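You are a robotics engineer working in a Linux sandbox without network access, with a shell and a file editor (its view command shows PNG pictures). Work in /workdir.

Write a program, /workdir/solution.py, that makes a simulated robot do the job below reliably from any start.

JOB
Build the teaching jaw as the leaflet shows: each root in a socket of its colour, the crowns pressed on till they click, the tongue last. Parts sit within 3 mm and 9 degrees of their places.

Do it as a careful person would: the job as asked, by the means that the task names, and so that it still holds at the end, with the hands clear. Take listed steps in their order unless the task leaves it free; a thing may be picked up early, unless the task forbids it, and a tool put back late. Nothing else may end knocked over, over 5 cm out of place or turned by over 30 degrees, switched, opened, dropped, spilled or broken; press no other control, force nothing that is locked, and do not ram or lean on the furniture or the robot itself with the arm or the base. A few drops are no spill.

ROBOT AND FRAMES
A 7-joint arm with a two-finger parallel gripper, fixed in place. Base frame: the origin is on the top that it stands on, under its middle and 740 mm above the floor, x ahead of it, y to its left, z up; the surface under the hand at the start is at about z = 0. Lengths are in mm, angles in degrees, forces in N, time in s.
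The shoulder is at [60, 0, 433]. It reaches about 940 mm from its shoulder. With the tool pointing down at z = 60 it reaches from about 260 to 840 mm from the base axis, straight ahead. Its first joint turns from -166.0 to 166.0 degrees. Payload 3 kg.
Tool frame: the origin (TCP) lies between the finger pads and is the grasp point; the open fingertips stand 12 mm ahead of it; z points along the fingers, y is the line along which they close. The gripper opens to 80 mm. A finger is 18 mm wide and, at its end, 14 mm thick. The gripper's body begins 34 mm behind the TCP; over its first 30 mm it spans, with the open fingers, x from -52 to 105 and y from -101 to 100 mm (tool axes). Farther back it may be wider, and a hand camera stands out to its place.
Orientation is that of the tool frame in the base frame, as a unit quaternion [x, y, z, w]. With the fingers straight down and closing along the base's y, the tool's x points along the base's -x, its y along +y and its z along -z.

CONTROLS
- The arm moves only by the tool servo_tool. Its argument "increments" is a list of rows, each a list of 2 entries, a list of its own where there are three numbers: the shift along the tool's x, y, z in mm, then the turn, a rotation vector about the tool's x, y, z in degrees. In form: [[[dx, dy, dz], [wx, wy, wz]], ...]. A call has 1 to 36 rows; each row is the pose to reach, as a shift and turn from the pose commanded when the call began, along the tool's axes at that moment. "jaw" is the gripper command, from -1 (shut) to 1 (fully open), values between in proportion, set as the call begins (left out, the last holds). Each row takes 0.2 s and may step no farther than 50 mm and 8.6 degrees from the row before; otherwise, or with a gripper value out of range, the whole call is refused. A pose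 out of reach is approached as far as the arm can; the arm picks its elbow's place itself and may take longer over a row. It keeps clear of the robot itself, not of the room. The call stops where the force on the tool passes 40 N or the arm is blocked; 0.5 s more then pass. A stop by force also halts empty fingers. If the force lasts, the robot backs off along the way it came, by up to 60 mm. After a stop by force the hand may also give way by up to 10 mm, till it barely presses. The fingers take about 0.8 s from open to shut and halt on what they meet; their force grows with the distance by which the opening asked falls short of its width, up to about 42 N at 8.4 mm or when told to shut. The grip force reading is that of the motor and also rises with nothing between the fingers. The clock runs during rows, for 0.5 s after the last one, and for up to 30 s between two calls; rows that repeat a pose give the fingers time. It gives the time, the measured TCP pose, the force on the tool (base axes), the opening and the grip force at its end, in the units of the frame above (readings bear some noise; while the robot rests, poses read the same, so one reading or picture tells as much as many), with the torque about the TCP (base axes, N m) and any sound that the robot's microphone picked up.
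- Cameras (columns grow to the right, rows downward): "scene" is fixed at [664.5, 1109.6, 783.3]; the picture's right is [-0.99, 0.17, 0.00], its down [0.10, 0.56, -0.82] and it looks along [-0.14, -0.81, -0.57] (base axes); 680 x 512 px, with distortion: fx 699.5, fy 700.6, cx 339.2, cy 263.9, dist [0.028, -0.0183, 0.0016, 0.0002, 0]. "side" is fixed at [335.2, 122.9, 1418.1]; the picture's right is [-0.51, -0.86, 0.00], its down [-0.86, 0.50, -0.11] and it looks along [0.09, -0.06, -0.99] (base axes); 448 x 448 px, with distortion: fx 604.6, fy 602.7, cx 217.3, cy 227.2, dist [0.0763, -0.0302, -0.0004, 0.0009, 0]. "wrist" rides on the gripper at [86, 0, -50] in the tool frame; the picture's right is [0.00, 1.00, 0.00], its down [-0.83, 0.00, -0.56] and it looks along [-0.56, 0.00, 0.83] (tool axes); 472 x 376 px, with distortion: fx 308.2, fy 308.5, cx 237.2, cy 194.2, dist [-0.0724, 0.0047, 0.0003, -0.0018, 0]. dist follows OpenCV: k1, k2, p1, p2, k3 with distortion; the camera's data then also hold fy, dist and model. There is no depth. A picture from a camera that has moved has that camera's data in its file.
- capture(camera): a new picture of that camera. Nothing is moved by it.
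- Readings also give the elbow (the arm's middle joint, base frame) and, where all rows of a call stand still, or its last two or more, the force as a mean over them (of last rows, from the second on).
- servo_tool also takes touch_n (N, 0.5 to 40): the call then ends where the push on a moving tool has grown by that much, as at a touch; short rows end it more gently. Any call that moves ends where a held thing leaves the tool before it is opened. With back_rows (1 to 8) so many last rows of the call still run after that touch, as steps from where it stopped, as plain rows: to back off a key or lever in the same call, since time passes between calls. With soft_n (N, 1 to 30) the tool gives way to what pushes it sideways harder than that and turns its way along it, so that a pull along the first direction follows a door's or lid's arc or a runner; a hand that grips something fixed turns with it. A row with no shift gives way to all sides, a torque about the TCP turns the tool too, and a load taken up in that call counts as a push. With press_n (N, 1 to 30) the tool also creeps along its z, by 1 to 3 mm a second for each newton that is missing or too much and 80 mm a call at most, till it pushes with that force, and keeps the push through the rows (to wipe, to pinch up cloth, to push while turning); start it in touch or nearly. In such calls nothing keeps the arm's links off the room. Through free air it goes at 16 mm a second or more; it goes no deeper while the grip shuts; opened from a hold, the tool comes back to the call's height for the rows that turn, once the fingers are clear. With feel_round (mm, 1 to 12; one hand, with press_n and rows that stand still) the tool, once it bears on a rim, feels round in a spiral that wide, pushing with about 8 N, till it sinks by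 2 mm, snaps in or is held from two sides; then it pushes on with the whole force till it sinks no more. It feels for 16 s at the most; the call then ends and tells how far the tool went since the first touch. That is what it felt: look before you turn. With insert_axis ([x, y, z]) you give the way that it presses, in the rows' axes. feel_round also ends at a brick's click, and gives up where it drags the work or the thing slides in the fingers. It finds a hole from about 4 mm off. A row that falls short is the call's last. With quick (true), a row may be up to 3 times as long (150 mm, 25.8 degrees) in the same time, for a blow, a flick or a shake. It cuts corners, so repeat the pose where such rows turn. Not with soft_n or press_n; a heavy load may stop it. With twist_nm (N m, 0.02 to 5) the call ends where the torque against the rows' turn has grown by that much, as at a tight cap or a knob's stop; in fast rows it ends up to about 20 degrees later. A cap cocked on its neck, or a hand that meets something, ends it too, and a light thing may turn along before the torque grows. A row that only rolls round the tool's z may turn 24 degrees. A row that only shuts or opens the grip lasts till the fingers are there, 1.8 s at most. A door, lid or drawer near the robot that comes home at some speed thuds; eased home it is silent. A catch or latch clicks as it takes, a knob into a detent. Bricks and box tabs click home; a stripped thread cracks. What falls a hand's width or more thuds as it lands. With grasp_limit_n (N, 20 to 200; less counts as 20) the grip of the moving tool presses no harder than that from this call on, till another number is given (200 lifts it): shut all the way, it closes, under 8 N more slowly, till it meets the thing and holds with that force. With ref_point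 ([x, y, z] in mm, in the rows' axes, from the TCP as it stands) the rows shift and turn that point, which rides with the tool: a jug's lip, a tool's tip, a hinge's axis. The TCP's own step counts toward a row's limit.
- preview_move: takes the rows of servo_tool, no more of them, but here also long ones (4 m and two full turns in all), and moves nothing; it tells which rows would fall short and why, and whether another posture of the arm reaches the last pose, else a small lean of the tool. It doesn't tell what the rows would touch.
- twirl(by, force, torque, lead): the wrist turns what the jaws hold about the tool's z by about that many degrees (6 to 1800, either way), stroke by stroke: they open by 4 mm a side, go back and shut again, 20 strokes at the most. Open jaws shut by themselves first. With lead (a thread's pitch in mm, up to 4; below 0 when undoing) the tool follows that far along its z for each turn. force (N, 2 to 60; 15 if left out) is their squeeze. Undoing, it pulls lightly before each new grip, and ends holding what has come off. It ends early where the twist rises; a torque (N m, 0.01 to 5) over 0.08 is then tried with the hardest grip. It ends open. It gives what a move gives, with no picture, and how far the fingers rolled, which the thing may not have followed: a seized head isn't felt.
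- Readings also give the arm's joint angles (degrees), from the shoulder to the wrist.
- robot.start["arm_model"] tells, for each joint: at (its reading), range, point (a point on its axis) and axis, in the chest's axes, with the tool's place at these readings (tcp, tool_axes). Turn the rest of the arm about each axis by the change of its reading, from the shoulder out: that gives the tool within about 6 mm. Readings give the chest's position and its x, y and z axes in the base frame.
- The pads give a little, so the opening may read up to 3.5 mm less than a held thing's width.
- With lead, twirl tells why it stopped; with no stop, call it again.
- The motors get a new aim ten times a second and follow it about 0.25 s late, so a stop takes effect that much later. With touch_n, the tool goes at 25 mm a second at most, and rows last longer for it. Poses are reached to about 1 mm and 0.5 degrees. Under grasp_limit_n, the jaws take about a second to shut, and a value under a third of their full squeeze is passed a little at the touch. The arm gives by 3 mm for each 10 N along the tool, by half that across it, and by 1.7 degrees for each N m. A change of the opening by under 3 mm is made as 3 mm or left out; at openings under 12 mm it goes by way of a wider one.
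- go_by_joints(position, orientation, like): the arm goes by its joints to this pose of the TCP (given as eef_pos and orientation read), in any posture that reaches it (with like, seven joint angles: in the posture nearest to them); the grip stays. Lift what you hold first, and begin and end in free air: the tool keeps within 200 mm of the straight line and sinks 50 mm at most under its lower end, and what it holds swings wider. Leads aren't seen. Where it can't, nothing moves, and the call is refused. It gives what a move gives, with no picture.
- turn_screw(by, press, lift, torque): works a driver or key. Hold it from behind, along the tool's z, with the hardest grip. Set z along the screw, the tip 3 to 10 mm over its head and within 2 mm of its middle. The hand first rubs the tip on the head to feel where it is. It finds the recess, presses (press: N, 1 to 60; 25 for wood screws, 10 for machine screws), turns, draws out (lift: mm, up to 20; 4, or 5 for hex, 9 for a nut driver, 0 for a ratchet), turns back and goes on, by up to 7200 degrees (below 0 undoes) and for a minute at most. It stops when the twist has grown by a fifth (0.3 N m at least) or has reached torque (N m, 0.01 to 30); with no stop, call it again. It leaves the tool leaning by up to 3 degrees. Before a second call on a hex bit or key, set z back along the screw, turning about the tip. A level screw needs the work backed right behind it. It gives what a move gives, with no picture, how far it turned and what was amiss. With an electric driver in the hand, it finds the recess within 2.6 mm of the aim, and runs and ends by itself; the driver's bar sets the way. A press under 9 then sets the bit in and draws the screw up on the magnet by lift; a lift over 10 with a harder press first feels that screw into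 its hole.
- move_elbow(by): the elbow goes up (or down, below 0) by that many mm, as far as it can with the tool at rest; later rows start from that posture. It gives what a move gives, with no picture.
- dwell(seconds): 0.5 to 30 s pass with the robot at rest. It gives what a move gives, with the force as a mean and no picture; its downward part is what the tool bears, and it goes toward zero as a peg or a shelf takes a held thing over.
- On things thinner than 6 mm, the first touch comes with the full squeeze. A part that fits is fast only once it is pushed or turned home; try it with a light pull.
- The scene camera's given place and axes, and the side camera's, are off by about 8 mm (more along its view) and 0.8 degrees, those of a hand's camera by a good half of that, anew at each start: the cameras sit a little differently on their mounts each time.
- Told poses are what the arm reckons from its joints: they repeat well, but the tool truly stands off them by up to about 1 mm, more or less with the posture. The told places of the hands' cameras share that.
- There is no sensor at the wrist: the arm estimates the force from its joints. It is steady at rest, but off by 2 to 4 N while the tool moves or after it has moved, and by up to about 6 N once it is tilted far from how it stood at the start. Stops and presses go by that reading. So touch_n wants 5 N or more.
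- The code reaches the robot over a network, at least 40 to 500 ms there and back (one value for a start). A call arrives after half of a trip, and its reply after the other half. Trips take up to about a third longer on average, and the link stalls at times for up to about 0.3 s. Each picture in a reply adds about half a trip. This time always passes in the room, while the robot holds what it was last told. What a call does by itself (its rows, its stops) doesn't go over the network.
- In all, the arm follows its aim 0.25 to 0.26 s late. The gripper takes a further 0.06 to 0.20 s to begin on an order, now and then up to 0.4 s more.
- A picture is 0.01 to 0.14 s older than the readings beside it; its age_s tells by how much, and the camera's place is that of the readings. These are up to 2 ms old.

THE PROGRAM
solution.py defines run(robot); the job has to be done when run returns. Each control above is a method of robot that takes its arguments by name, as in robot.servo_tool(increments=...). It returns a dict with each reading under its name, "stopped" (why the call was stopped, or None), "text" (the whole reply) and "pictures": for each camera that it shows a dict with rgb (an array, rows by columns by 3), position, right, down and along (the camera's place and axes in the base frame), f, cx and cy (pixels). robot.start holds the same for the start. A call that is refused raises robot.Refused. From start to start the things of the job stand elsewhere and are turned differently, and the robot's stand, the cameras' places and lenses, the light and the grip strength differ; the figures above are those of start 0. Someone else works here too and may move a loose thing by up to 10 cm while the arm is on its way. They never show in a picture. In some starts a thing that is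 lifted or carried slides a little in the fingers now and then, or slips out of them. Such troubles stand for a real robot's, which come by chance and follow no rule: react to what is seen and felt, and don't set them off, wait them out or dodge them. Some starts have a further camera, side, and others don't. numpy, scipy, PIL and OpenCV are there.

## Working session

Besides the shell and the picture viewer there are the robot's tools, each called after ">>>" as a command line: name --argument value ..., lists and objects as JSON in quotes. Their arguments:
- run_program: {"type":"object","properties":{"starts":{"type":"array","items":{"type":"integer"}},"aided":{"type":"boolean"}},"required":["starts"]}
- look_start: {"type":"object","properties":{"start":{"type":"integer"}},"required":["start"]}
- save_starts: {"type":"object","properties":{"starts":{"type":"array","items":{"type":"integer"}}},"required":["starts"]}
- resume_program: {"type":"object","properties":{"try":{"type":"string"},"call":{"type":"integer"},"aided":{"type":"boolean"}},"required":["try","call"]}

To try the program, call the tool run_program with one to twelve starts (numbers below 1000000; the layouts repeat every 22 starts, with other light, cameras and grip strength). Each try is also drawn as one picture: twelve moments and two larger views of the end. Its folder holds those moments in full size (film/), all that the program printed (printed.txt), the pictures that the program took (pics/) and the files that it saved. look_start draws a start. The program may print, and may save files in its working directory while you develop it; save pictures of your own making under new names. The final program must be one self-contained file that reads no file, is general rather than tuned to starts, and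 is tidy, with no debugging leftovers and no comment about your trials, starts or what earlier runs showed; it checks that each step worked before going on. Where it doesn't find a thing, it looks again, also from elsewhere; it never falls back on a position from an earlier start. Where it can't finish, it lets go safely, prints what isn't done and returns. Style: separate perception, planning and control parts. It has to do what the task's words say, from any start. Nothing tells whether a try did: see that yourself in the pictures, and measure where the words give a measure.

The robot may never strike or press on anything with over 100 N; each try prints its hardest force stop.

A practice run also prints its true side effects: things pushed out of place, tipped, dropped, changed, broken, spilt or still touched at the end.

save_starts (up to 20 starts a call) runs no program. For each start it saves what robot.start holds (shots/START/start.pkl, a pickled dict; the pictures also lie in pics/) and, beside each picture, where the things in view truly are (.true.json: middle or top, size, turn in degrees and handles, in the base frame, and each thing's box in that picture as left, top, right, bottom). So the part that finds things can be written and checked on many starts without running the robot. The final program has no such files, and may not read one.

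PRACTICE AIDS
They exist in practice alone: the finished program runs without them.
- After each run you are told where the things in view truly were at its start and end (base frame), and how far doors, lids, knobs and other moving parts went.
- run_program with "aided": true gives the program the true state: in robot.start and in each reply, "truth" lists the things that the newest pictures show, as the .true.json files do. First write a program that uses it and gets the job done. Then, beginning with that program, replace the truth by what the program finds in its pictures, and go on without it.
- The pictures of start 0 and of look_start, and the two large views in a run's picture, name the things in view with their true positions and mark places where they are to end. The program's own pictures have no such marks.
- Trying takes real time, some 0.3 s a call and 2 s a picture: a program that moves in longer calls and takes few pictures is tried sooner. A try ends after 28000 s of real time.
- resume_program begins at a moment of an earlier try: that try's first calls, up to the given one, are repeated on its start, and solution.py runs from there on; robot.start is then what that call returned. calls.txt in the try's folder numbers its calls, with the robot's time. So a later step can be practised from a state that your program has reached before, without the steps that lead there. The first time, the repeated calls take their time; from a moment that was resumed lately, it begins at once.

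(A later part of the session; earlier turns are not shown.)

>>> run_program --starts '[0,5,6,7,9,12,14,20,21]' --aided true

```text
start 0: the program ran to its end; ended at 87 s after 53 calls; force stops 0; side effects: none; picture: runs/012_start0/film.png
truly, at the start (base frame, mm): teaching jaw middle [424.0, 60.0, 22.0], turned -134.0 degrees; model incisor middle [314.0, -40.0, 25.0], turned 94.0 degrees; model incisor middle [360.0, -338.0, 25.0], turned 36.0 degrees; model canine middle [476.0, 341.0, 27.0], turned -19.0 degrees; model premolar middle [663.0, 98.0, 25.0], turned -106.0 degrees; model premolar middle [279.0, 224.0, 25.0], turned 128.0 degrees; model molar stump middle [555.0, 426.0, 20.0], turned 6.0 degrees; model molar middle [398.0, -149.0, 24.0], turned 131.0 degrees; model wisdom tooth middle [308.0, 270.0, 23.0], turned -69.0 degrees; model incisor middle [249.0, -204.0, 25.0], turned -38.0 degrees; model incisor middle [257.0, -112.0, 29.0], turned 135.0 degrees; model canine middle [332.0, -110.0, 31.0], turned -135.0 degrees; model premolar middle [770.0, 141.0, 25.0], turned -143.0 degrees; model premolar stump middle [234.0, 135.0, 20.0], turned -180.0 degrees; model molar middle [588.0, 139.0, 28.0], turned 43.0 degrees; model implant middle [590.0, 306.0, 20.0], turned 26.0 degrees
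truly, at the end (base frame, mm): teaching jaw middle [424.0, 60.0, 22.0], turned -134.0 degrees; model incisor middle [314.0, -40.0, 25.0], turned 94.0 degrees; model incisor middle [360.0, -338.0, 25.0], turned 36.0 degrees; model canine middle [476.0, 341.0, 27.0], turned -19.0 degrees; model premolar middle [663.0, 98.0, 25.0], turned -106.0 degrees; model premolar middle [279.0, 224.0, 25.0], turned 128.0 degrees; model molar stump middle [555.0, 426.0, 20.0], turned 6.0 degrees; model molar middle [398.0, -149.0, 24.0], turned 131.0 degrees; model wisdom tooth middle [308.0, 270.0, 23.0], turned -69.0 degrees; model incisor middle [249.0, -204.0, 25.0], turned -38.0 degrees; model incisor middle [257.0, -112.0, 29.0], turned 135.0 degrees; model canine middle [332.0, -110.0, 31.0], turned -135.0 degrees; model premolar middle [770.0, 141.0, 25.0], turned -143.0 degrees; model premolar stump middle [234.0, 135.0, 20.0], turned -180.0 degrees; model molar middle [588.0, 139.0, 28.0], turned 43.0 degrees; model implant middle [590.0, 306.0, 20.0], turned 26.0 degrees
cpu 8.716869916

start 5: the program ran to its end; ended at 78 s after 53 calls; force stops 0; side effects: none; picture: runs/012_start5/film.png
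truly, at the start (base frame, mm): teaching jaw middle [483.0, 66.0, 22.0], turned -136.0 degrees; model incisor middle [329.0, 228.0, 25.0], turned -114.0 degrees; model incisor middle [445.0, -84.0, 16.0], turned 111.0 degrees; model canine middle [579.0, 375.0, 27.0], turned 102.0 degrees; model premolar middle [461.0, 428.0, 25.0], turned 166.0 degrees; model premolar middle [307.0, 169.0, 25.0], turned -164.0 degrees; model molar stump middle [811.0, 389.0, 20.0], turned -153.0 degrees; model molar middle [283.0, -180.0, 24.0], turned -150.0 degrees; model wisdom tooth middle [621.0, 445.0, 23.0], turned 170.0 degrees; model incisor middle [322.0, -245.0, 25.0], turned -95.0 degrees; model incisor middle [273.0, 146.0, 25.0], turned -39.0 degrees; model canine middle [439.0, 259.0, 27.0], turned -111.0 degrees; model premolar middle [400.0, 295.0, 25.0], turned 158.0 degrees; model premolar stump middle [414.0, -196.0, 20.0], turned 98.0 degrees; model molar middle [731.0, 324.0, 24.0], turned -5.0 degrees; model implant middle [849.0, 164.0, 20.0], turned -10.0 degrees
truly, at the end (base frame, mm): teaching jaw middle [483.0, 66.0, 22.0], turned -136.0 degrees; model incisor middle [329.0, 228.0, 25.0], turned -114.0 degrees; model incisor middle [445.0, -84.0, 16.0], turned 111.0 degrees; model canine middle [579.0, 375.0, 27.0], turned 102.0 degrees; model premolar middle [461.0, 428.0, 25.0], turned 166.0 degrees; model premolar middle [307.0, 169.0, 25.0], turned -164.0 degrees; model molar stump middle [811.0, 389.0, 20.0], turned -153.0 degrees; model molar middle [283.0, -180.0, 24.0], turned -150.0 degrees; model wisdom tooth middle [621.0, 445.0, 23.0], turned 170.0 degrees; model incisor middle [322.0, -245.0, 25.0], turned -95.0 degrees; model incisor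 middle [273.0, 146.0, 25.0], turned -39.0 degrees; model canine middle [439.0, 259.0, 27.0], turned -111.0 degrees; model premolar middle [400.0, 295.0, 25.0], turned 158.0 degrees; model premolar stump middle [414.0, -196.0, 20.0], turned 98.0 degrees; model molar middle [731.0, 324.0, 24.0], turned -5.0 degrees; model implant middle [849.0, 164.0, 20.0], turned -10.0 degrees
cpu 8.506157299

start 6: the program ran to its end; ended at 91 s after 53 calls; force stops 0; side effects: none; picture: runs/012_start6/film.png
truly, at the start (base frame, mm): teaching jaw middle [494.0, 66.0, 22.0], turned -135.0 degrees; model incisor middle [287.0, -211.0, 25.0], turned 166.0 degrees; model incisor middle [311.0, -167.0, 25.0], turned -16.0 degrees; model canine middle [451.0, 344.0, 27.0], turned -83.0 degrees; model premolar middle [756.0, 328.0, 25.0], turned -124.0 degrees; model premolar middle [370.0, 169.0, 25.0], turned -64.0 degrees; model molar stump middle [706.0, 358.0, 20.0], turned 131.0 degrees; model molar middle [365.0, -148.0, 28.0], turned -45.0 degrees; model wisdom tooth middle [536.0, 331.0, 23.0], turned -166.0 degrees; model incisor middle [215.0, -234.0, 25.0], turned 89.0 degrees; model incisor middle [272.0, 125.0, 25.0], turned -95.0 degrees; model canine middle [325.0, 203.0, 27.0], turned -111.0 degrees; model premolar middle [355.0, 259.0, 25.0], turned -154.0 degrees; model premolar stump middle [364.0, -15.0, 20.0], turned -143.0 degrees; model molar middle [769.0, 241.0, 24.0], turned 115.0 degrees; model implant middle [688.0, 197.0, 24.0], turned 135.0 degrees
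truly, at the end (base frame, mm): teaching jaw middle [494.0, 66.0, 22.0], turned -135.0 degrees; model incisor middle [287.0, -211.0, 25.0], turned 166.0 degrees; model incisor middle [311.0, -167.0, 25.0], turned -16.0 degrees; model canine middle [451.0, 344.0, 27.0], turned -83.0 degrees; model premolar middle [756.0, 328.0, 25.0], turned -124.0 degrees; model premolar middle [370.0, 169.0, 25.0], turned -64.0 degrees; model molar stump middle [706.0, 358.0, 20.0], turned 131.0 degrees; model molar middle [365.0, -148.0, 28.0], turned -45.0 degrees; model wisdom tooth middle [536.0, 331.0, 23.0], turned -166.0 degrees; model incisor middle [215.0, -234.0, 25.0], turned 89.0 degrees; model incisor middle [272.0, 125.0, 25.0], turned -95.0 degrees; model canine middle [325.0, 203.0, 27.0], turned -111.0 degrees; model premolar middle [355.0, 259.0, 25.0], turned -154.0 degrees; model premolar stump middle [364.0, -15.0, 20.0], turned -143.0 degrees; model molar middle [769.0, 241.0, 24.0], turned 115.0 degrees; model implant middle [688.0, 197.0, 24.0], turned 135.0 degrees
cpu 8.734349549

start 7: the program ran to its end; ended at 78 s after 53 calls; force stops 0; side effects: none; picture: runs/012_start7/film.png
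truly, at the start (base frame, mm): teaching jaw middle [480.0, 72.0, 22.0], turned -135.0 degrees; model incisor middle [255.0, -38.0, 29.0], turned -135.0 degrees; model incisor middle [361.0, -11.0, 25.0], turned 65.0 degrees; model canine middle [801.0, 154.0, 27.0], turned 163.0 degrees; model premolar middle [766.0, 183.0, 25.0], turned 62.0 degrees; model premolar middle [293.0, 0.0, 29.0], turned 135.0 degrees; model molar stump middle [769.0, 116.0, 20.0], turned 92.0 degrees; model molar middle [335.0, -220.0, 24.0], turned -4.0 degrees; model wisdom tooth middle [687.0, 365.0, 23.0], turned -17.0 degrees; model incisor middle [291.0, -75.0, 29.0], turned 45.0 degrees; model incisor middle [233.0, 75.0, 25.0], turned 145.0 degrees; model canine middle [403.0, -110.0, 31.0], turned -135.0 degrees; model premolar middle [858.0, 68.0, 25.0], turned -98.0 degrees; model premolar stump middle [362.0, 268.0, 20.0], turned 86.0 degrees; model molar middle [750.0, 311.0, 24.0], turned -40.0 degrees; model implant middle [554.0, 357.0, 20.0], turned 58.0 degrees
truly, at the end (base frame, mm): teaching jaw middle [480.0, 72.0, 22.0], turned -135.0 degrees; model incisor middle [255.0, -38.0, 29.0], turned -135.0 degrees; model incisor middle [361.0, -11.0, 25.0], turned 65.0 degrees; model canine middle [801.0, 154.0, 27.0], turned 163.0 degrees; model premolar middle [766.0, 183.0, 25.0], turned 62.0 degrees; model premolar middle [293.0, 0.0, 29.0], turned 135.0 degrees; model molar stump middle [769.0, 116.0, 20.0], turned 92.0 degrees; model molar middle [335.0, -220.0, 24.0], turned -4.0 degrees; model wisdom tooth middle [687.0, 365.0, 23.0], turned -17.0 degrees; model incisor middle [291.0, -75.0, 29.0], turned 45.0 degrees; model incisor middle [233.0, 75.0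, 25.0], turned 145.0 degrees; model canine middle [403.0, -110.0, 31.0], turned -135.0 degrees; model premolar middle [858.0, 68.0, 25.0], turned -98.0 degrees; model premolar stump middle [362.0, 268.0, 20.0], turned 86.0 degrees; model molar middle [750.0, 311.0, 24.0], turned -40.0 degrees; model implant middle [554.0, 357.0, 20.0], turned 58.0 degrees
cpu 8.726283975

start 9: the program ran to its end; ended at 84 s after 53 calls; force stops 0; side effects: none; picture: runs/012_start9/film.png
truly, at the start (base frame, mm): teaching jaw middle [480.0, 72.0, 22.0], turned -135.0 degrees; model incisor middle [255.0, -38.0, 29.0], turned -135.0 degrees; model incisor middle [411.0, -68.0, 25.0], turned -111.0 degrees; model canine middle [298.0, 112.0, 27.0], turned -160.0 degrees; model premolar middle [868.0, 47.0, 25.0], turned 38.0 degrees; model premolar middle [293.0, 0.0, 29.0], turned 135.0 degrees; model molar stump middle [789.0, 367.0, 20.0], turned 169.0 degrees; model molar middle [449.0, -136.0, 24.0], turned 55.0 degrees; model wisdom tooth middle [604.0, 437.0, 23.0], turned 92.0 degrees; model incisor middle [411.0, -165.0, 25.0], turned -20.0 degrees; model incisor middle [191.0, -234.0, 25.0], turned -10.0 degrees; model canine middle [378.0, -243.0, 27.0], turned 10.0 degrees; model premolar middle [374.0, 176.0, 25.0], turned 37.0 degrees; model premolar stump middle [282.0, 200.0, 20.0], turned -130.0 degrees; model molar middle [786.0, 173.0, 24.0], turned 152.0 degrees; model implant middle [718.0, 360.0, 20.0], turned 7.0 degrees
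truly, at the end (base frame, mm): teaching jaw middle [480.0, 72.0, 22.0], turned -135.0 degrees; model incisor middle [255.0, -38.0, 29.0], turned -135.0 degrees; model incisor middle [411.0, -68.0, 25.0], turned -111.0 degrees; model canine middle [298.0, 112.0, 27.0], turned -160.0 degrees; model premolar middle [868.0, 47.0, 25.0], turned 38.0 degrees; model premolar middle [293.0, 0.0, 29.0], turned 135.0 degrees; model molar stump middle [789.0, 367.0, 20.0], turned 169.0 degrees; model molar middle [449.0, -136.0, 24.0], turned 55.0 degrees; model wisdom tooth middle [604.0, 437.0, 23.0], turned 92.0 degrees; model incisor middle [411.0, -165.0, 25.0], turned -20.0 degrees; model incisor middle [191.0, -234.0, 25.0], turned -10.0 degrees; model canine middle [378.0, -243.0, 27.0], turned 10.0 degrees; model premolar middle [374.0, 176.0, 25.0], turned 37.0 degrees; model premolar stump middle [282.0, 200.0, 20.0], turned -130.0 degrees; model molar middle [786.0, 173.0, 24.0], turned 152.0 degrees; model implant middle [718.0, 360.0, 20.0], turned 7.0 degrees
cpu 8.393118626

start 12: the program ran to its end; ended at 98 s after 55 calls; force stops 0; side effects: none; picture: runs/012_start12/film.png
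truly, at the start (base frame, mm): teaching jaw middle [485.0, 60.0, 22.0], turned -135.0 degrees; model incisor middle [325.0, 233.0, 25.0], turned -13.0 degrees; model incisor middle [276.0, 19.0, 27.0], turned 146.0 degrees; model canine middle [821.0, 208.0, 27.0], turned 96.0 degrees; model premolar middle [784.0, 170.0, 25.0], turned 167.0 degrees; model premolar middle [451.0, -265.0, 25.0], turned -52.0 degrees; model molar stump middle [686.0, 449.0, 20.0], turned 39.0 degrees; model molar middle [349.0, -120.0, 28.0], turned -43.0 degrees; model wisdom tooth middle [530.0, 437.0, 23.0], turned -17.0 degrees; model incisor middle [381.0, -178.0, 25.0], turned 169.0 degrees; model incisor middle [282.0, -106.0, 25.0], turned -36.0 degrees; model canine middle [238.0, -209.0, 27.0], turned 170.0 degrees; model premolar middle [396.0, 278.0, 25.0], turned 51.0 degrees; model premolar stump middle [348.0, -45.0, 24.0], turned -133.0 degrees; model molar middle [678.0, 107.0, 24.0], turned -66.0 degrees; model implant middle [719.0, 252.0, 20.0], turned 134.0 degrees
truly, at the end (base frame, mm): teaching jaw middle [485.0, 60.0, 22.0], turned -135.0 degrees; model incisor middle [325.0, 233.0, 25.0], turned -13.0 degrees; model incisor middle [276.0, 19.0, 27.0], turned 146.0 degrees; model canine middle [821.0, 208.0, 27.0], turned 96.0 degrees; model premolar middle [784.0, 170.0, 25.0], turned 167.0 degrees; model premolar middle [451.0, -265.0, 25.0], turned -52.0 degrees; model molar stump middle [686.0, 449.0, 20.0], turned 39.0 degrees; model molar middle [349.0, -120.0, 28.0], turned -43.0 degrees; model wisdom tooth middle [530.0, 437.0, 23.0], turned -17.0 degrees; model incisor middle [381.0, -178.0, 25.0], turned 169.0 degrees; model incisor middle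 [282.0, -106.0, 25.0], turned -36.0 degrees; model canine middle [238.0, -209.0, 27.0], turned 170.0 degrees; model premolar stump middle [348.0, -45.0, 24.0], turned -133.0 degrees; model molar middle [678.0, 107.0, 24.0], turned -66.0 degrees; model implant middle [719.0, 252.0, 20.0], turned 134.0 degrees; model wisdom tooth middle [608.0, 380.0, 23.0], turned -12.0 degrees
cpu 9.120113509

start 14: the program ran to its end; ended at 100 s after 54 calls; force stops 0; side effects: none; picture: runs/012_start14/film.png
truly, at the start (base frame, mm): teaching jaw middle [409.0, 142.0, 22.0], turned -135.0 degrees; model incisor middle [318.0, 26.0, 25.0], turned -167.0 degrees; model incisor middle [235.0, 252.0, 25.0], turned -82.0 degrees; model canine middle [591.0, 294.0, 31.0], turned 49.0 degrees; model premolar middle [725.0, 242.0, 25.0], turned 180.0 degrees; model premolar middle [345.0, 296.0, 25.0], turned 45.0 degrees; model molar stump middle [298.0, 318.0, 20.0], turned 93.0 degrees; model molar middle [324.0, -123.0, 24.0], turned -54.0 degrees; model wisdom tooth middle [741.0, 437.0, 23.0], turned 57.0 degrees; model incisor middle [267.0, 278.0, 25.0], turned 156.0 degrees; model incisor middle [257.0, -41.0, 29.0], turned 135.0 degrees; model canine middle [332.0, -40.0, 31.0], turned -135.0 degrees; model premolar middle [638.0, 343.0, 25.0], turned -158.0 degrees; model premolar stump middle [366.0, -75.0, 20.0], turned -18.0 degrees; model molar middle [677.0, 377.0, 24.0], turned 140.0 degrees; model implant middle [423.0, 340.0, 11.0], turned -62.0 degrees
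truly, at the end (base frame, mm): teaching jaw middle [409.0, 142.0, 22.0], turned -135.0 degrees; model incisor middle [318.0, 26.0, 25.0], turned -167.0 degrees; model incisor middle [235.0, 252.0, 25.0], turned -82.0 degrees; model canine middle [591.0, 294.0, 31.0], turned 49.0 degrees; model premolar middle [725.0, 242.0, 25.0], turned 180.0 degrees; model premolar middle [345.0, 296.0, 25.0], turned 45.0 degrees; model molar stump middle [298.0, 318.0, 20.0], turned 93.0 degrees; model molar middle [324.0, -123.0, 24.0], turned -54.0 degrees; model wisdom tooth middle [741.0, 437.0, 23.0], turned 57.0 degrees; model incisor middle [267.0, 278.0, 25.0], turned 156.0 degrees; model incisor middle [257.0, -41.0, 29.0], turned 135.0 degrees; model canine middle [332.0, -40.0, 31.0], turned -135.0 degrees; model premolar middle [638.0, 343.0, 25.0], turned -158.0 degrees; model premolar stump middle [366.0, -75.0, 20.0], turned -18.0 degrees; model molar middle [677.0, 377.0, 24.0], turned 140.0 degrees; model implant middle [423.0, 340.0, 11.0], turned -62.0 degrees
cpu 8.676156094

start 20: the program ran to its end; ended at 102 s after 60 calls; force stops 0; side effects: none; picture: runs/012_start20/film.png
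truly, at the start (base frame, mm): teaching jaw middle [418.0, 153.0, 22.0], turned -133.0 degrees; model incisor middle [345.0, -160.0, 25.0], turned 143.0 degrees; model incisor middle [223.0, 199.0, 25.0], turned -65.0 degrees; model canine middle [518.0, 293.0, 32.0], turned -117.0 degrees; model premolar middle [671.0, 325.0, 25.0], turned -152.0 degrees; model premolar middle [172.0, 206.0, 25.0], turned 140.0 degrees; model molar stump middle [362.0, 358.0, 20.0], turned -104.0 degrees; model molar middle [294.0, -78.0, 28.0], turned -45.0 degrees; model wisdom tooth middle [804.0, 386.0, 23.0], turned 38.0 degrees; model incisor middle [269.0, 90.0, 25.0], turned -141.0 degrees; model incisor middle [392.0, -31.0, 25.0], turned 139.0 degrees; model canine middle [321.0, 45.0, 8.0], turned -41.0 degrees; model premolar middle [634.0, 377.0, 25.0], turned 7.0 degrees; model premolar stump middle [291.0, 308.0, 20.0], turned -151.0 degrees; model molar middle [744.0, 230.0, 24.0], turned 148.0 degrees; model implant middle [410.0, 391.0, 20.0], turned -107.0 degrees
truly, at the end (base frame, mm): teaching jaw middle [418.0, 153.0, 22.0], turned -133.0 degrees; model incisor middle [345.0, -160.0, 25.0], turned 143.0 degrees; model incisor middle [223.0, 199.0, 25.0], turned -65.0 degrees; model canine middle [518.0, 293.0, 32.0], turned -117.0 degrees; model premolar middle [671.0, 325.0, 25.0], turned -152.0 degrees; model premolar middle [172.0, 206.0, 25.0], turned 140.0 degrees; model molar stump middle [362.0, 358.0, 20.0], turned -104.0 degrees; model molar middle [294.0, -78.0, 28.0], turned -45.0 degrees; model wisdom tooth middle [804.0, 386.0, 23.0], turned 38.0 degrees; model incisor middle [269.0, 90.0, 25.0], turned -141.0 degrees; model incisor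 middle [392.0, -31.0, 25.0], turned 139.0 degrees; model canine middle [321.0, 45.0, 8.0], turned -41.0 degrees; model premolar middle [634.0, 377.0, 25.0], turned 7.0 degrees; model premolar stump middle [291.0, 308.0, 20.0], turned -151.0 degrees; model molar middle [744.0, 230.0, 24.0], turned 148.0 degrees; model implant middle [410.0, 391.0, 20.0], turned -107.0 degrees
cpu 8.229899588

start 21: the program ran to its end; ended at 77 s after 54 calls; force stops 0; side effects: none; picture: runs/012_start21/film.png
truly, at the start (base frame, mm): teaching jaw middle [497.0, 149.0, 22.0], turned -137.0 degrees; model incisor middle [223.0, -33.0, 25.0], turned 77.0 degrees; model incisor middle [456.0, -30.0, 25.0], turned -35.0 degrees; model canine middle [533.0, 478.0, 27.0], turned 132.0 degrees; model premolar middle [800.0, 320.0, 25.0], turned -125.0 degrees; model premolar middle [197.0, 87.0, 29.0], turned 148.0 degrees; model molar stump middle [551.0, 330.0, 24.0], turned -135.0 degrees; model molar middle [311.0, 300.0, 24.0], turned -113.0 degrees; model wisdom tooth middle [391.0, 434.0, 23.0], turned -157.0 degrees; model incisor middle [297.0, 120.0, 25.0], turned -179.0 degrees; model incisor middle [440.0, -132.0, 25.0], turned 38.0 degrees; model canine middle [417.0, -71.0, 27.0], turned 20.0 degrees; model premolar middle [705.0, 352.0, 25.0], turned 24.0 degrees; model premolar stump middle [374.0, 44.0, 20.0], turned 17.0 degrees; model molar middle [762.0, 436.0, 24.0], turned -91.0 degrees; model implant middle [489.0, 439.0, 20.0], turned 65.0 degrees
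truly, at the end (base frame, mm): teaching jaw middle [497.0, 149.0, 22.0], turned -137.0 degrees; model incisor middle [223.0, -33.0, 25.0], turned 77.0 degrees; model incisor middle [456.0, -30.0, 25.0], turned -35.0 degrees; model canine middle [533.0, 478.0, 27.0], turned 132.0 degrees; model premolar middle [800.0, 320.0, 25.0], turned -125.0 degrees; model premolar middle [197.0, 87.0, 29.0], turned 148.0 degrees; model molar stump middle [551.0, 330.0, 24.0], turned -135.0 degrees; model molar middle [311.0, 300.0, 24.0], turned -113.0 degrees; model wisdom tooth middle [391.0, 434.0, 23.0], turned -157.0 degrees; model incisor middle [297.0, 120.0, 25.0], turned -179.0 degrees; model incisor middle [440.0, -132.0, 25.0], turned 38.0 degrees; model canine middle [417.0, -71.0, 27.0], turned 20.0 degrees; model premolar middle [705.0, 352.0, 25.0], turned 24.0 degrees; model premolar stump middle [374.0, 44.0, 20.0], turned 17.0 degrees; model molar middle [762.0, 436.0, 24.0], turned -91.0 degrees; model implant middle [489.0, 439.0, 20.0], turned 65.0 degrees
cpu 8.4379606
```

```bash
cd /workdir && ls && wc -l src/*.py && cat build.sh dbg_tail.py
```

```text
build.sh
cal0.pkl
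col.pkl
core0.py
crops.py
dbg_tail.py
exp.py
fake.py
fitjaw.py
fitshape.py
fix.pkl
jawfit.pkl
jawfit16.pkl
m1.py
m2.py
pics
prog.py
rect.py
runs
shape_canine.json
shape_gold.json
shape_implant.json
shape_incisor.json
shape_molar.json
shape_mstump.json
shape_premolar.json
shape_pstump.json
shape_steel.json
shape_tongue.json
shape_white.json
shape_wisdom.json
shots
solution.py
src
start0
sv.py
t_b2.py
t_box.py
t_col.py
t_col2.py
t_exp.py
t_fit.py
t_fix.py
t_j2.py
t_jaw.py
t_jawshape.py
t_kin.py
t_leaf.py
t_ortho.py
t_parts.py
t_sh2.py
t_shapes.py
t_tongue.py
t_tray.py
tl.py
tune.py
v
world0.pkl
xlib.py
   82 src/00_head.py
  175 src/10_shapes.py
  151 src/20_view.py
  134 src/21_fit.py
   84 src/22_find.py
  207 src/23_parts.py
   78 src/30_kin.py
  132 src/31_plan.py
   45 src/40_arm.py
   72 src/50_job.py
 1160 total
#!/bin/sh
# prog.py = clean program; solution.py = prog + recording tail (dev) unless called with "final"
cd /workdir && cat src/[0-9]*.py > prog.py
if [ "$1" = final ]; then cp prog.py solution.py; else cat prog.py dbg_tail.py > solution.py; fi


# ---- development only
import pickle, time, traceback
_run, _LOG = run, []
class _Spy:
    def __init__(s, r): s._r = r; s.start = r.start; s.Refused = r.Refused; s.last = r.start
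    def __getattr__(s, n):
        f = getattr(s._r, n)
        def g(**k):
            o = f(**k)
            if n == 'capture':
                p = dict(o['pictures'][k['camera']]); p['rgb'] = cv2.imencode('.png', p['rgb'])[1]
                _LOG.append(dict(call=n, name=k['camera'], pic=p, truth=o.get('truth'), eef_pos=s.last['eef_pos'], orientation=s.last['orientation'], gap=s.last['finger_gap'], joints=s.last['joint angles'], clock=s.last['clock']))
            elif n != 'preview_move': s.last = o
            return o
        return g
def run(robot):
    try: _run(_Spy(robot))
    except Exception: print(traceback.format_exc()); raise
    finally:
        pickle.dump(dict(log=_LOG, start={k: v for k, v in robot.start.items()}), open('log.pkl', 'wb')); print('cpu', time.process_time())
```

```bash
cd /workdir && cat src/00_head.py src/10_shapes.py
```

```text
"""Builds the teaching jaw: roots into their sockets, crowns pressed on, the tongue last.

The file has five parts: the kit's shapes, perception, planning, control and the job itself.
Lengths are in mm, angles in degrees, and poses are 4 x 4 matrices in the base frame.
"""
import functools
import itertools
from dataclasses import dataclass

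import cv2
import numpy as np
from scipy import ndimage
from scipy.spatial import Delaunay
from scipy.spatial.transform import Rotation

UP = np.array([0.0, 0.0, 1.0])


def pose(position=(0, 0, 0), turn=(0, 0, 0)):
    """Pose from a position and a rotation vector."""
    T = np.eye(4)
    T[:3, :3] = cv2.Rodrigues(np.radians(np.asarray(turn, float)))[0]
    T[:3, 3] = position
    return T


def flat(x, y, z, yaw):
    """Upright pose, turned by yaw about the vertical."""
    return pose((x, y, z), (0, 0, yaw))


def shifted(T, by):
    """The pose moved along the base axes."""
    return pose(by) @ T


def inverse(T):
    inv = np.eye(4)
    inv[:3, :3] = T[:3, :3].T
    inv[:3, 3] = -T[:3, :3].T @ T[:3, 3]
    return inv


def place(T, points):
    return np.asarray(points, float) @ T[:3, :3].T + T[:3, 3]


def turn_of(T):
    return Rotation.from_matrix(T[:3, :3]).as_rotvec(degrees=True)


def yaw_of(T):
    return np.degrees(np.arctan2(T[1, 0], T[0, 0]))


def tilt_of(T):
    return np.degrees(np.arccos(np.clip(T[2, 2], -1, 1)))


def difference(A, B):
    """Distance and angle between two poses."""
    D = inverse(A) @ B
    return np.linalg.norm(D[:3, 3]), np.linalg.norm(turn_of(D))


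def between(A, B, share):
    D = inverse(A) @ B
    return A @ pose(share * D[:3, 3], share * turn_of(D))


def wrap(angle, period=360):
    return (angle + period / 2) % period - period / 2


def unit(v):
    return v / np.maximum(np.linalg.norm(v, axis=-1, keepdims=True), 1e-9)


def lattice(*axes):
    return np.stack(np.meshgrid(*axes, indexing="ij"), -1)



# ======================================================================================
# The kit: every thing is a set of convex pieces, each of one colour
# ======================================================================================

FACETS = unit(np.array([d for d in itertools.product((-1, 0, 1), repeat=3) if any(d)]
                       + [(x, y, 0) for x in (-2, -1, 1, 2) for y in (-2, -1, 1, 2) if abs(x) != abs(y)]
                       + [(0, -3 ** 0.5, 1), (0, 3 ** 0.5, -1)], float))


class Shape:
    def __init__(self, name, pieces):
        self.name = name
        self.colours = [colour for colour, _ in pieces]
        self.pieces = [corners for _, corners in pieces]
        self.bounds = np.array([(corners @ FACETS.T).max(0) for corners in self.pieces])
        self.corners = np.vstack(self.pieces)
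        low, high = self.corners.min(0), self.corners.max(0)
        self.middle, self.half = (low + high) / 2, (high - low) / 2
        self.radius = np.linalg.norm(self.corners - self.middle, axis=1).max()


class Kind(Shape):
    """A part to be fitted: where it is held, where it goes and how hard it is pushed home."""

    def __init__(self, name, pieces, grip, places, foot=18.0, push=8, keyed=False):
        super().__init__(name, pieces)
        self.grip, self.push, self.keyed = grip, push, keyed
        self.seats = [flat(x, y, foot, yaw) for x, y, yaw in places]


@dataclass(eq=False)
class Thing:
    shape: Shape
    pose: np.ndarray

    @property
    def middle(self):
        return place(self.pose, self.shape.middle)


def loft(z, x, y, power=2.0, taper=0.0, shift=0.0, corners=32):
    """Corners of a body through level rings, given their heights and half sizes; a high power squares them."""
    angle = (np.arange(corners) + 0.5) * 2 * np.pi / corners
    u, v = (np.sign(w) * np.abs(w) ** (2 / power) for w in (np.cos(angle), np.sin(angle)))
    z, x, y, shift = (column[:, None] for column in np.broadcast_arrays(np.atleast_1d(z), x, y, shift))
    return np.stack([u * (x - taper * v * y), shift + v * y, z + 0 * u], -1).reshape(-1, 3)


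def block(x, y, z):
    return lattice(x, y, z).reshape(-1, 3).astype(float)


def root(colour, x, y, taper=0.0):
    inset = np.array([2.5, 1.2, 0, 0])
    return [(colour, loft([0, 2.4, 7, 24.6], x - inset, y - inset, 14, taper, corners=16))]


def cusps(colour, x, y, base, top, size):
    heights = [base, (base + 3 * top) / 4, top]
    hill = loft(heights, size[0] * np.array([1, 0.52, 0.18]), size[1] * np.array([1, 0.52, 0.18]), corners=12)
    return [(colour, hill + (dx, dy, 0)) for dx in sorted({-x, x}) for dy in (-y, y)]


def crown(colours, z, x, y, power, hills):
    """A crown's side, and its top with the cusps, which on metal looks unlike the side."""
    side, top = colours
    cap = loft([z[-1], z[-1] + 1], [x[-1], x[-1] - 0.4], [y[-1], y[-1] - 0.4], power)
    return [(side, loft(z, x, y, power)), (top, cap)] + cusps(top, *hills)


def stump(colour, collar, power, peg):
    return [(colour, loft([24.6, 27], *collar, power)),
            (colour, loft([27, 36.8, 38.5], peg[0] - np.array([0, 0, 1.1]), peg[1] - np.array([0, 0, 1.1]), 14,
                          corners=16))]


# The sockets along the arch: place (x, y, yaw) in the jaw's frame, colour, and half sizes and taper of the rim.
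HALF_ARCH = [(-92.4, 54.6, -80.2), (-86.2, 23.2, -77.7), (-78.0, -9.7, -73.2), (-68.8, -36.5, -66.8),
             (-58.5, -57.3, -59.0), (-44.8, -75.05, -43.6), (-27.8, -86.3, -24.1), (-9.5, -91.25, -7.55)]
ARCH = HALF_ARCH + [(-x, y, -yaw) for x, y, yaw in HALF_ARCH[::-1]]
ARCH_COLOURS = ("purple orange red yellow yellow green blue blue "
                "blue blue green yellow black orange metal purple").split()
RIM_SIZES = {"blue": (8.0, 9.85, 0.13), "green": (9.4, 11.55, 0.13), "yellow": (10.45, 12.45, 0),
             "black": (9.7, 11.3, 0), "orange": (15.15, 13.4, 0), "red": (14.95, 13.3, 0),
             "metal": (12.0, 10.45, 0), "purple": (13.3, 11.7, 0)}
RIM_HEIGHT, TRAY_HEIGHT, TRAY_FLOOR = 42.6, 16.0, 4.0


def sockets(colour):
    return [spot for spot, its in zip(ARCH, ARCH_COLOURS) if its == colour]


def gum():
    spots = [(-95.9, 75.0, -81)] + ARCH + [(95.9, 75.0, 81)]
    widths = np.array([21, 22.1, 23.7, 23.5, 21.2, 20.4, 19.2, 17.7, 17.5])
    slices = [place(flat(x, y, 0, yaw), loft([12, 34.5, 42.3], 0, width - np.array([0, 2.4, 4.5]), 14, corners=8))
              for (x, y, yaw), width in zip(spots, np.r_[widths, widths[::-1]])]
    return [("pink", np.vstack(pair)) for pair in zip(slices, slices[1:])]


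RIMS = Shape("socket rims", [
    (colour, place(flat(x, y, 0, yaw), loft(RIM_HEIGHT, *RIM_SIZES[colour][:2], 12, RIM_SIZES[colour][2])))
    for (x, y, yaw), colour in zip(ARCH, ARCH_COLOURS)])
JAW = Shape("jaw", [("grey", loft([0, 12], 119.4, 115.2, 15, shift=-2.6, corners=48)),
                    ("pink", loft([12, 27], [24.1, 25.3], [44.6, 45.9], 2.6, shift=21.2)),
                    ("pink", loft([27, 36.5], 7, 20.4, 40, 0.105, 21, corners=8))] + gum())
TRAY = Shape("tray", [("grey", loft([0, TRAY_HEIGHT], 54.7, 106.3, 20, corners=48))])
TRAY_HOLES = block([-27, 27], [-78, -26, 26, 78], [TRAY_FLOOR])
LEAFLET = Shape("leaflet", [("paper", place(pose((0, 0, 1), (-30, 0, 0)), block([-211, 211], [0, 2], [0, 298]))),
                            ("paper", block([-211, 211], [0, 193], [0, 3]))])
GLOVE_BOX = Shape("glove box", [("navy", block([-110, 110], [-57.5, 57.5], [0, 56]))])
JAR = Shape("jar", [("green", loft([0, 41], 31, 31))])
STAND = Shape("stand", [("black", block([-200, 145], [-125, 215], [70, 100])),
                        ("paper", loft([0, 70], 122, 122)), ("paper", loft([100, 350], 90, 90) + (60, 0, 0)),
                        ("navy", loft([100, 1200], 40, 40) + (-150, 170, 0))])

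INCISOR = Kind("incisor", root("blue", 4.7, 6.1, 0.135) + [("ivory", loft(
    [24.6, 27.5, 30, 34, 39, 44, 48, 49.7], [5.9, 6.6, 7.2, 7.7, 8.3, 8.5, 8.3, 7.6],
    [7.4, 8.4, 8.6, 8.4, 6.8, 4.3, 1.9, 0.9], 2.5, shift=[0, 0, 0, 0, -0.55, -1.3, -1.9, -1.8]))],
    37.0, sockets("blue"), keyed=True)
CANINE = Kind("canine", root("green", 5.9, 7.75, 0.13) + [("ivory", loft(
    [24.6, 27.5, 30, 35, 40, 44, 48, 51, 52.4], [7.3, 8.0, 8.6, 9.7, 10.1, 9.3, 6.6, 3.1, 0.5],
    [9.3, 10.25, 10.55, 10.3, 8.9, 6.9, 4.5, 2.5, 1.0], 2.45, shift=[0, 0, 0, 0, -0.3, -0.8, -1.3, -1.6, -1.9]))],
    37.0, sockets("green"), keyed=True)
PREMOLAR = Kind("premolar", root("yellow", 7.05, 8.45) + [("ivory", loft(
    [24.5, 27.5, 31, 36, 41, 44.1], [9.15, 9.96, 10.4, 10.6, 10.4, 9.6], [10.5, 11.4, 11.9, 12.1, 11.9, 11.6], 2.43))]
    + cusps("ivory", 0, 7.2, 44.3, 48, (7.9, 5.4)), 38.0, sockets("yellow"))
MOLAR = Kind("molar", root("orange", 11.45, 9.8) + [("ivory", loft(
    [24.6, 27.6, 30.5, 35, 39, 42.3], [14.05, 15.05, 15.5, 15.8, 15.6, 15.2], [13.15, 14.2, 14.6, 14.85, 14.65, 14.1],
    3.1))] + cusps("ivory", 7.3, 7.0, 42.6, 46.5, (7.2, 7.0)), 38.0, sockets("orange"))
WISDOM = Kind("wisdom tooth", root("purple", 9.55, 8.05) + [("ivory", loft(
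    [24.5, 27.5, 30, 34, 38, 40], [12.25, 13.4, 13.8, 13.9, 13.7, 13.4], [11.4, 12.45, 12.9, 13.0, 12.8, 12.45],
    3.05))] + cusps("ivory", 6.5, 6.4, 41.1, 44.2, (6.1, 5.9)), 38.0, sockets("purple"))
IMPLANT = Kind("implant", [("metal", loft([0, 2, 16], [5.2, 6.7, 6.7], [5.2, 6.7, 6.7], corners=16)),
                           ("metal", loft([16, 24.6], 8.6, 6.5, 14, corners=16))]
               + stump("metal", (13.8, 12.9), 3, (7.7, 6.25)), 40.5, sockets("metal"))
PREMOLAR_STUMP = Kind("premolar stump", root("black", 6.6, 8.1) + stump("ivory", (9.2, 10.5), 2.43, (5.65, 6.9)),
                      40.5, sockets("black"))
MOLAR_STUMP = Kind("molar stump", root("red", 11.4, 9.8) + stump("ivory", (13.8, 12.9), 3, (9.9, 8.95)),
                   40.5, sockets("red"))
WHITE_CROWN = Kind("white crown", crown(
    ("white", "white"), [0, 3, 7, 11, 13.8], [14.1, 15.3, 15.8, 15.6, 15.25], [13.2, 14.3, 14.8, 14.6, 14.25], 3.1,
    (7.3, 7.0, 15, 18.2, (7.2, 7.0))), 14.5, sockets("metal"), 45.0, 28)
STEEL_CROWN = Kind("steel crown", crown(
    ("mirror", "metal"), [0, 3, 8, 14.7], [9.2, 10.0, 10.4, 9.95], [10.5, 11.4, 11.9, 11.15], 2.5,
    (0, 6.75, 15.7, 20, (7.55, 4.9))), 14.5, sockets("black"), 45.0, 28)
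GOLD_CROWN = Kind("gold crown", crown(
    ("olive", "gold"), [0, 3, 7, 13.8], [13.6, 14.7, 15.1, 15.2], [12.8, 13.9, 14.3, 14.2], 3.0,
    (7.3, 6.8, 14.8, 18, (6.95, 6.45))), 14.5, sockets("red"), 45.0, 28)
TONGUE = Kind("tongue", [("pink", loft([0, 2, 10, 15.2, 19.2, 22.7, 25.3], [22.6, 24.6, 24.8, 23.7, 21.1, 14.5, 6],
                                       [47.1, 49.7, 49.8, 48, 44.4, 35.1, 20], 2.48, -0.072, corners=40))],
              15.0, [(0, 21.2, 0)], 27.0, 12, keyed=True)

# The leaflet's steps, in its order.
KINDS = [INCISOR, CANINE, PREMOLAR, MOLAR, WISDOM, IMPLANT, PREMOLAR_STUMP, MOLAR_STUMP,
         WHITE_CROWN, STEEL_CROWN, GOLD_CROWN, TONGUE]


def hand_balls(gap):
    """The hand as balls (x, y, z, radius) in the tool's frame; the fingers come first."""
    def balls(radius, x, y, z):
        points = block(x, y, z)
        return np.c_[points, np.full(len(points), radius)]

    finger = np.vstack([balls(2, [-7, -2.3, 2.3, 7], [2, 7, 12], [10, 5, 0]),
                        balls(4, [-5, 0, 5], [4, 12], [-6, -12]), balls(6, [-4, 4], [7, 18], [-20, -28])])
    finger[:, 1] += gap / 2
    return np.vstack([finger, finger * (1, -1, 1, 1),
                      balls(10, [-11, 11], np.linspace(-91, 91, 17), [-44]),
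                      balls(26, [0], np.linspace(-76, 76, 7), [-62, -85]),
                      balls(7, [-46, -36], [-11, 0, 11], [-48, -60, -72]),
                      balls(18, [91], [-7, 7], [-58]), balls(14, [60], [0], [-78]),
                      balls(50, [0], [0], [-125, -165]), balls(58, [0], [0], [-205, -245])])
```

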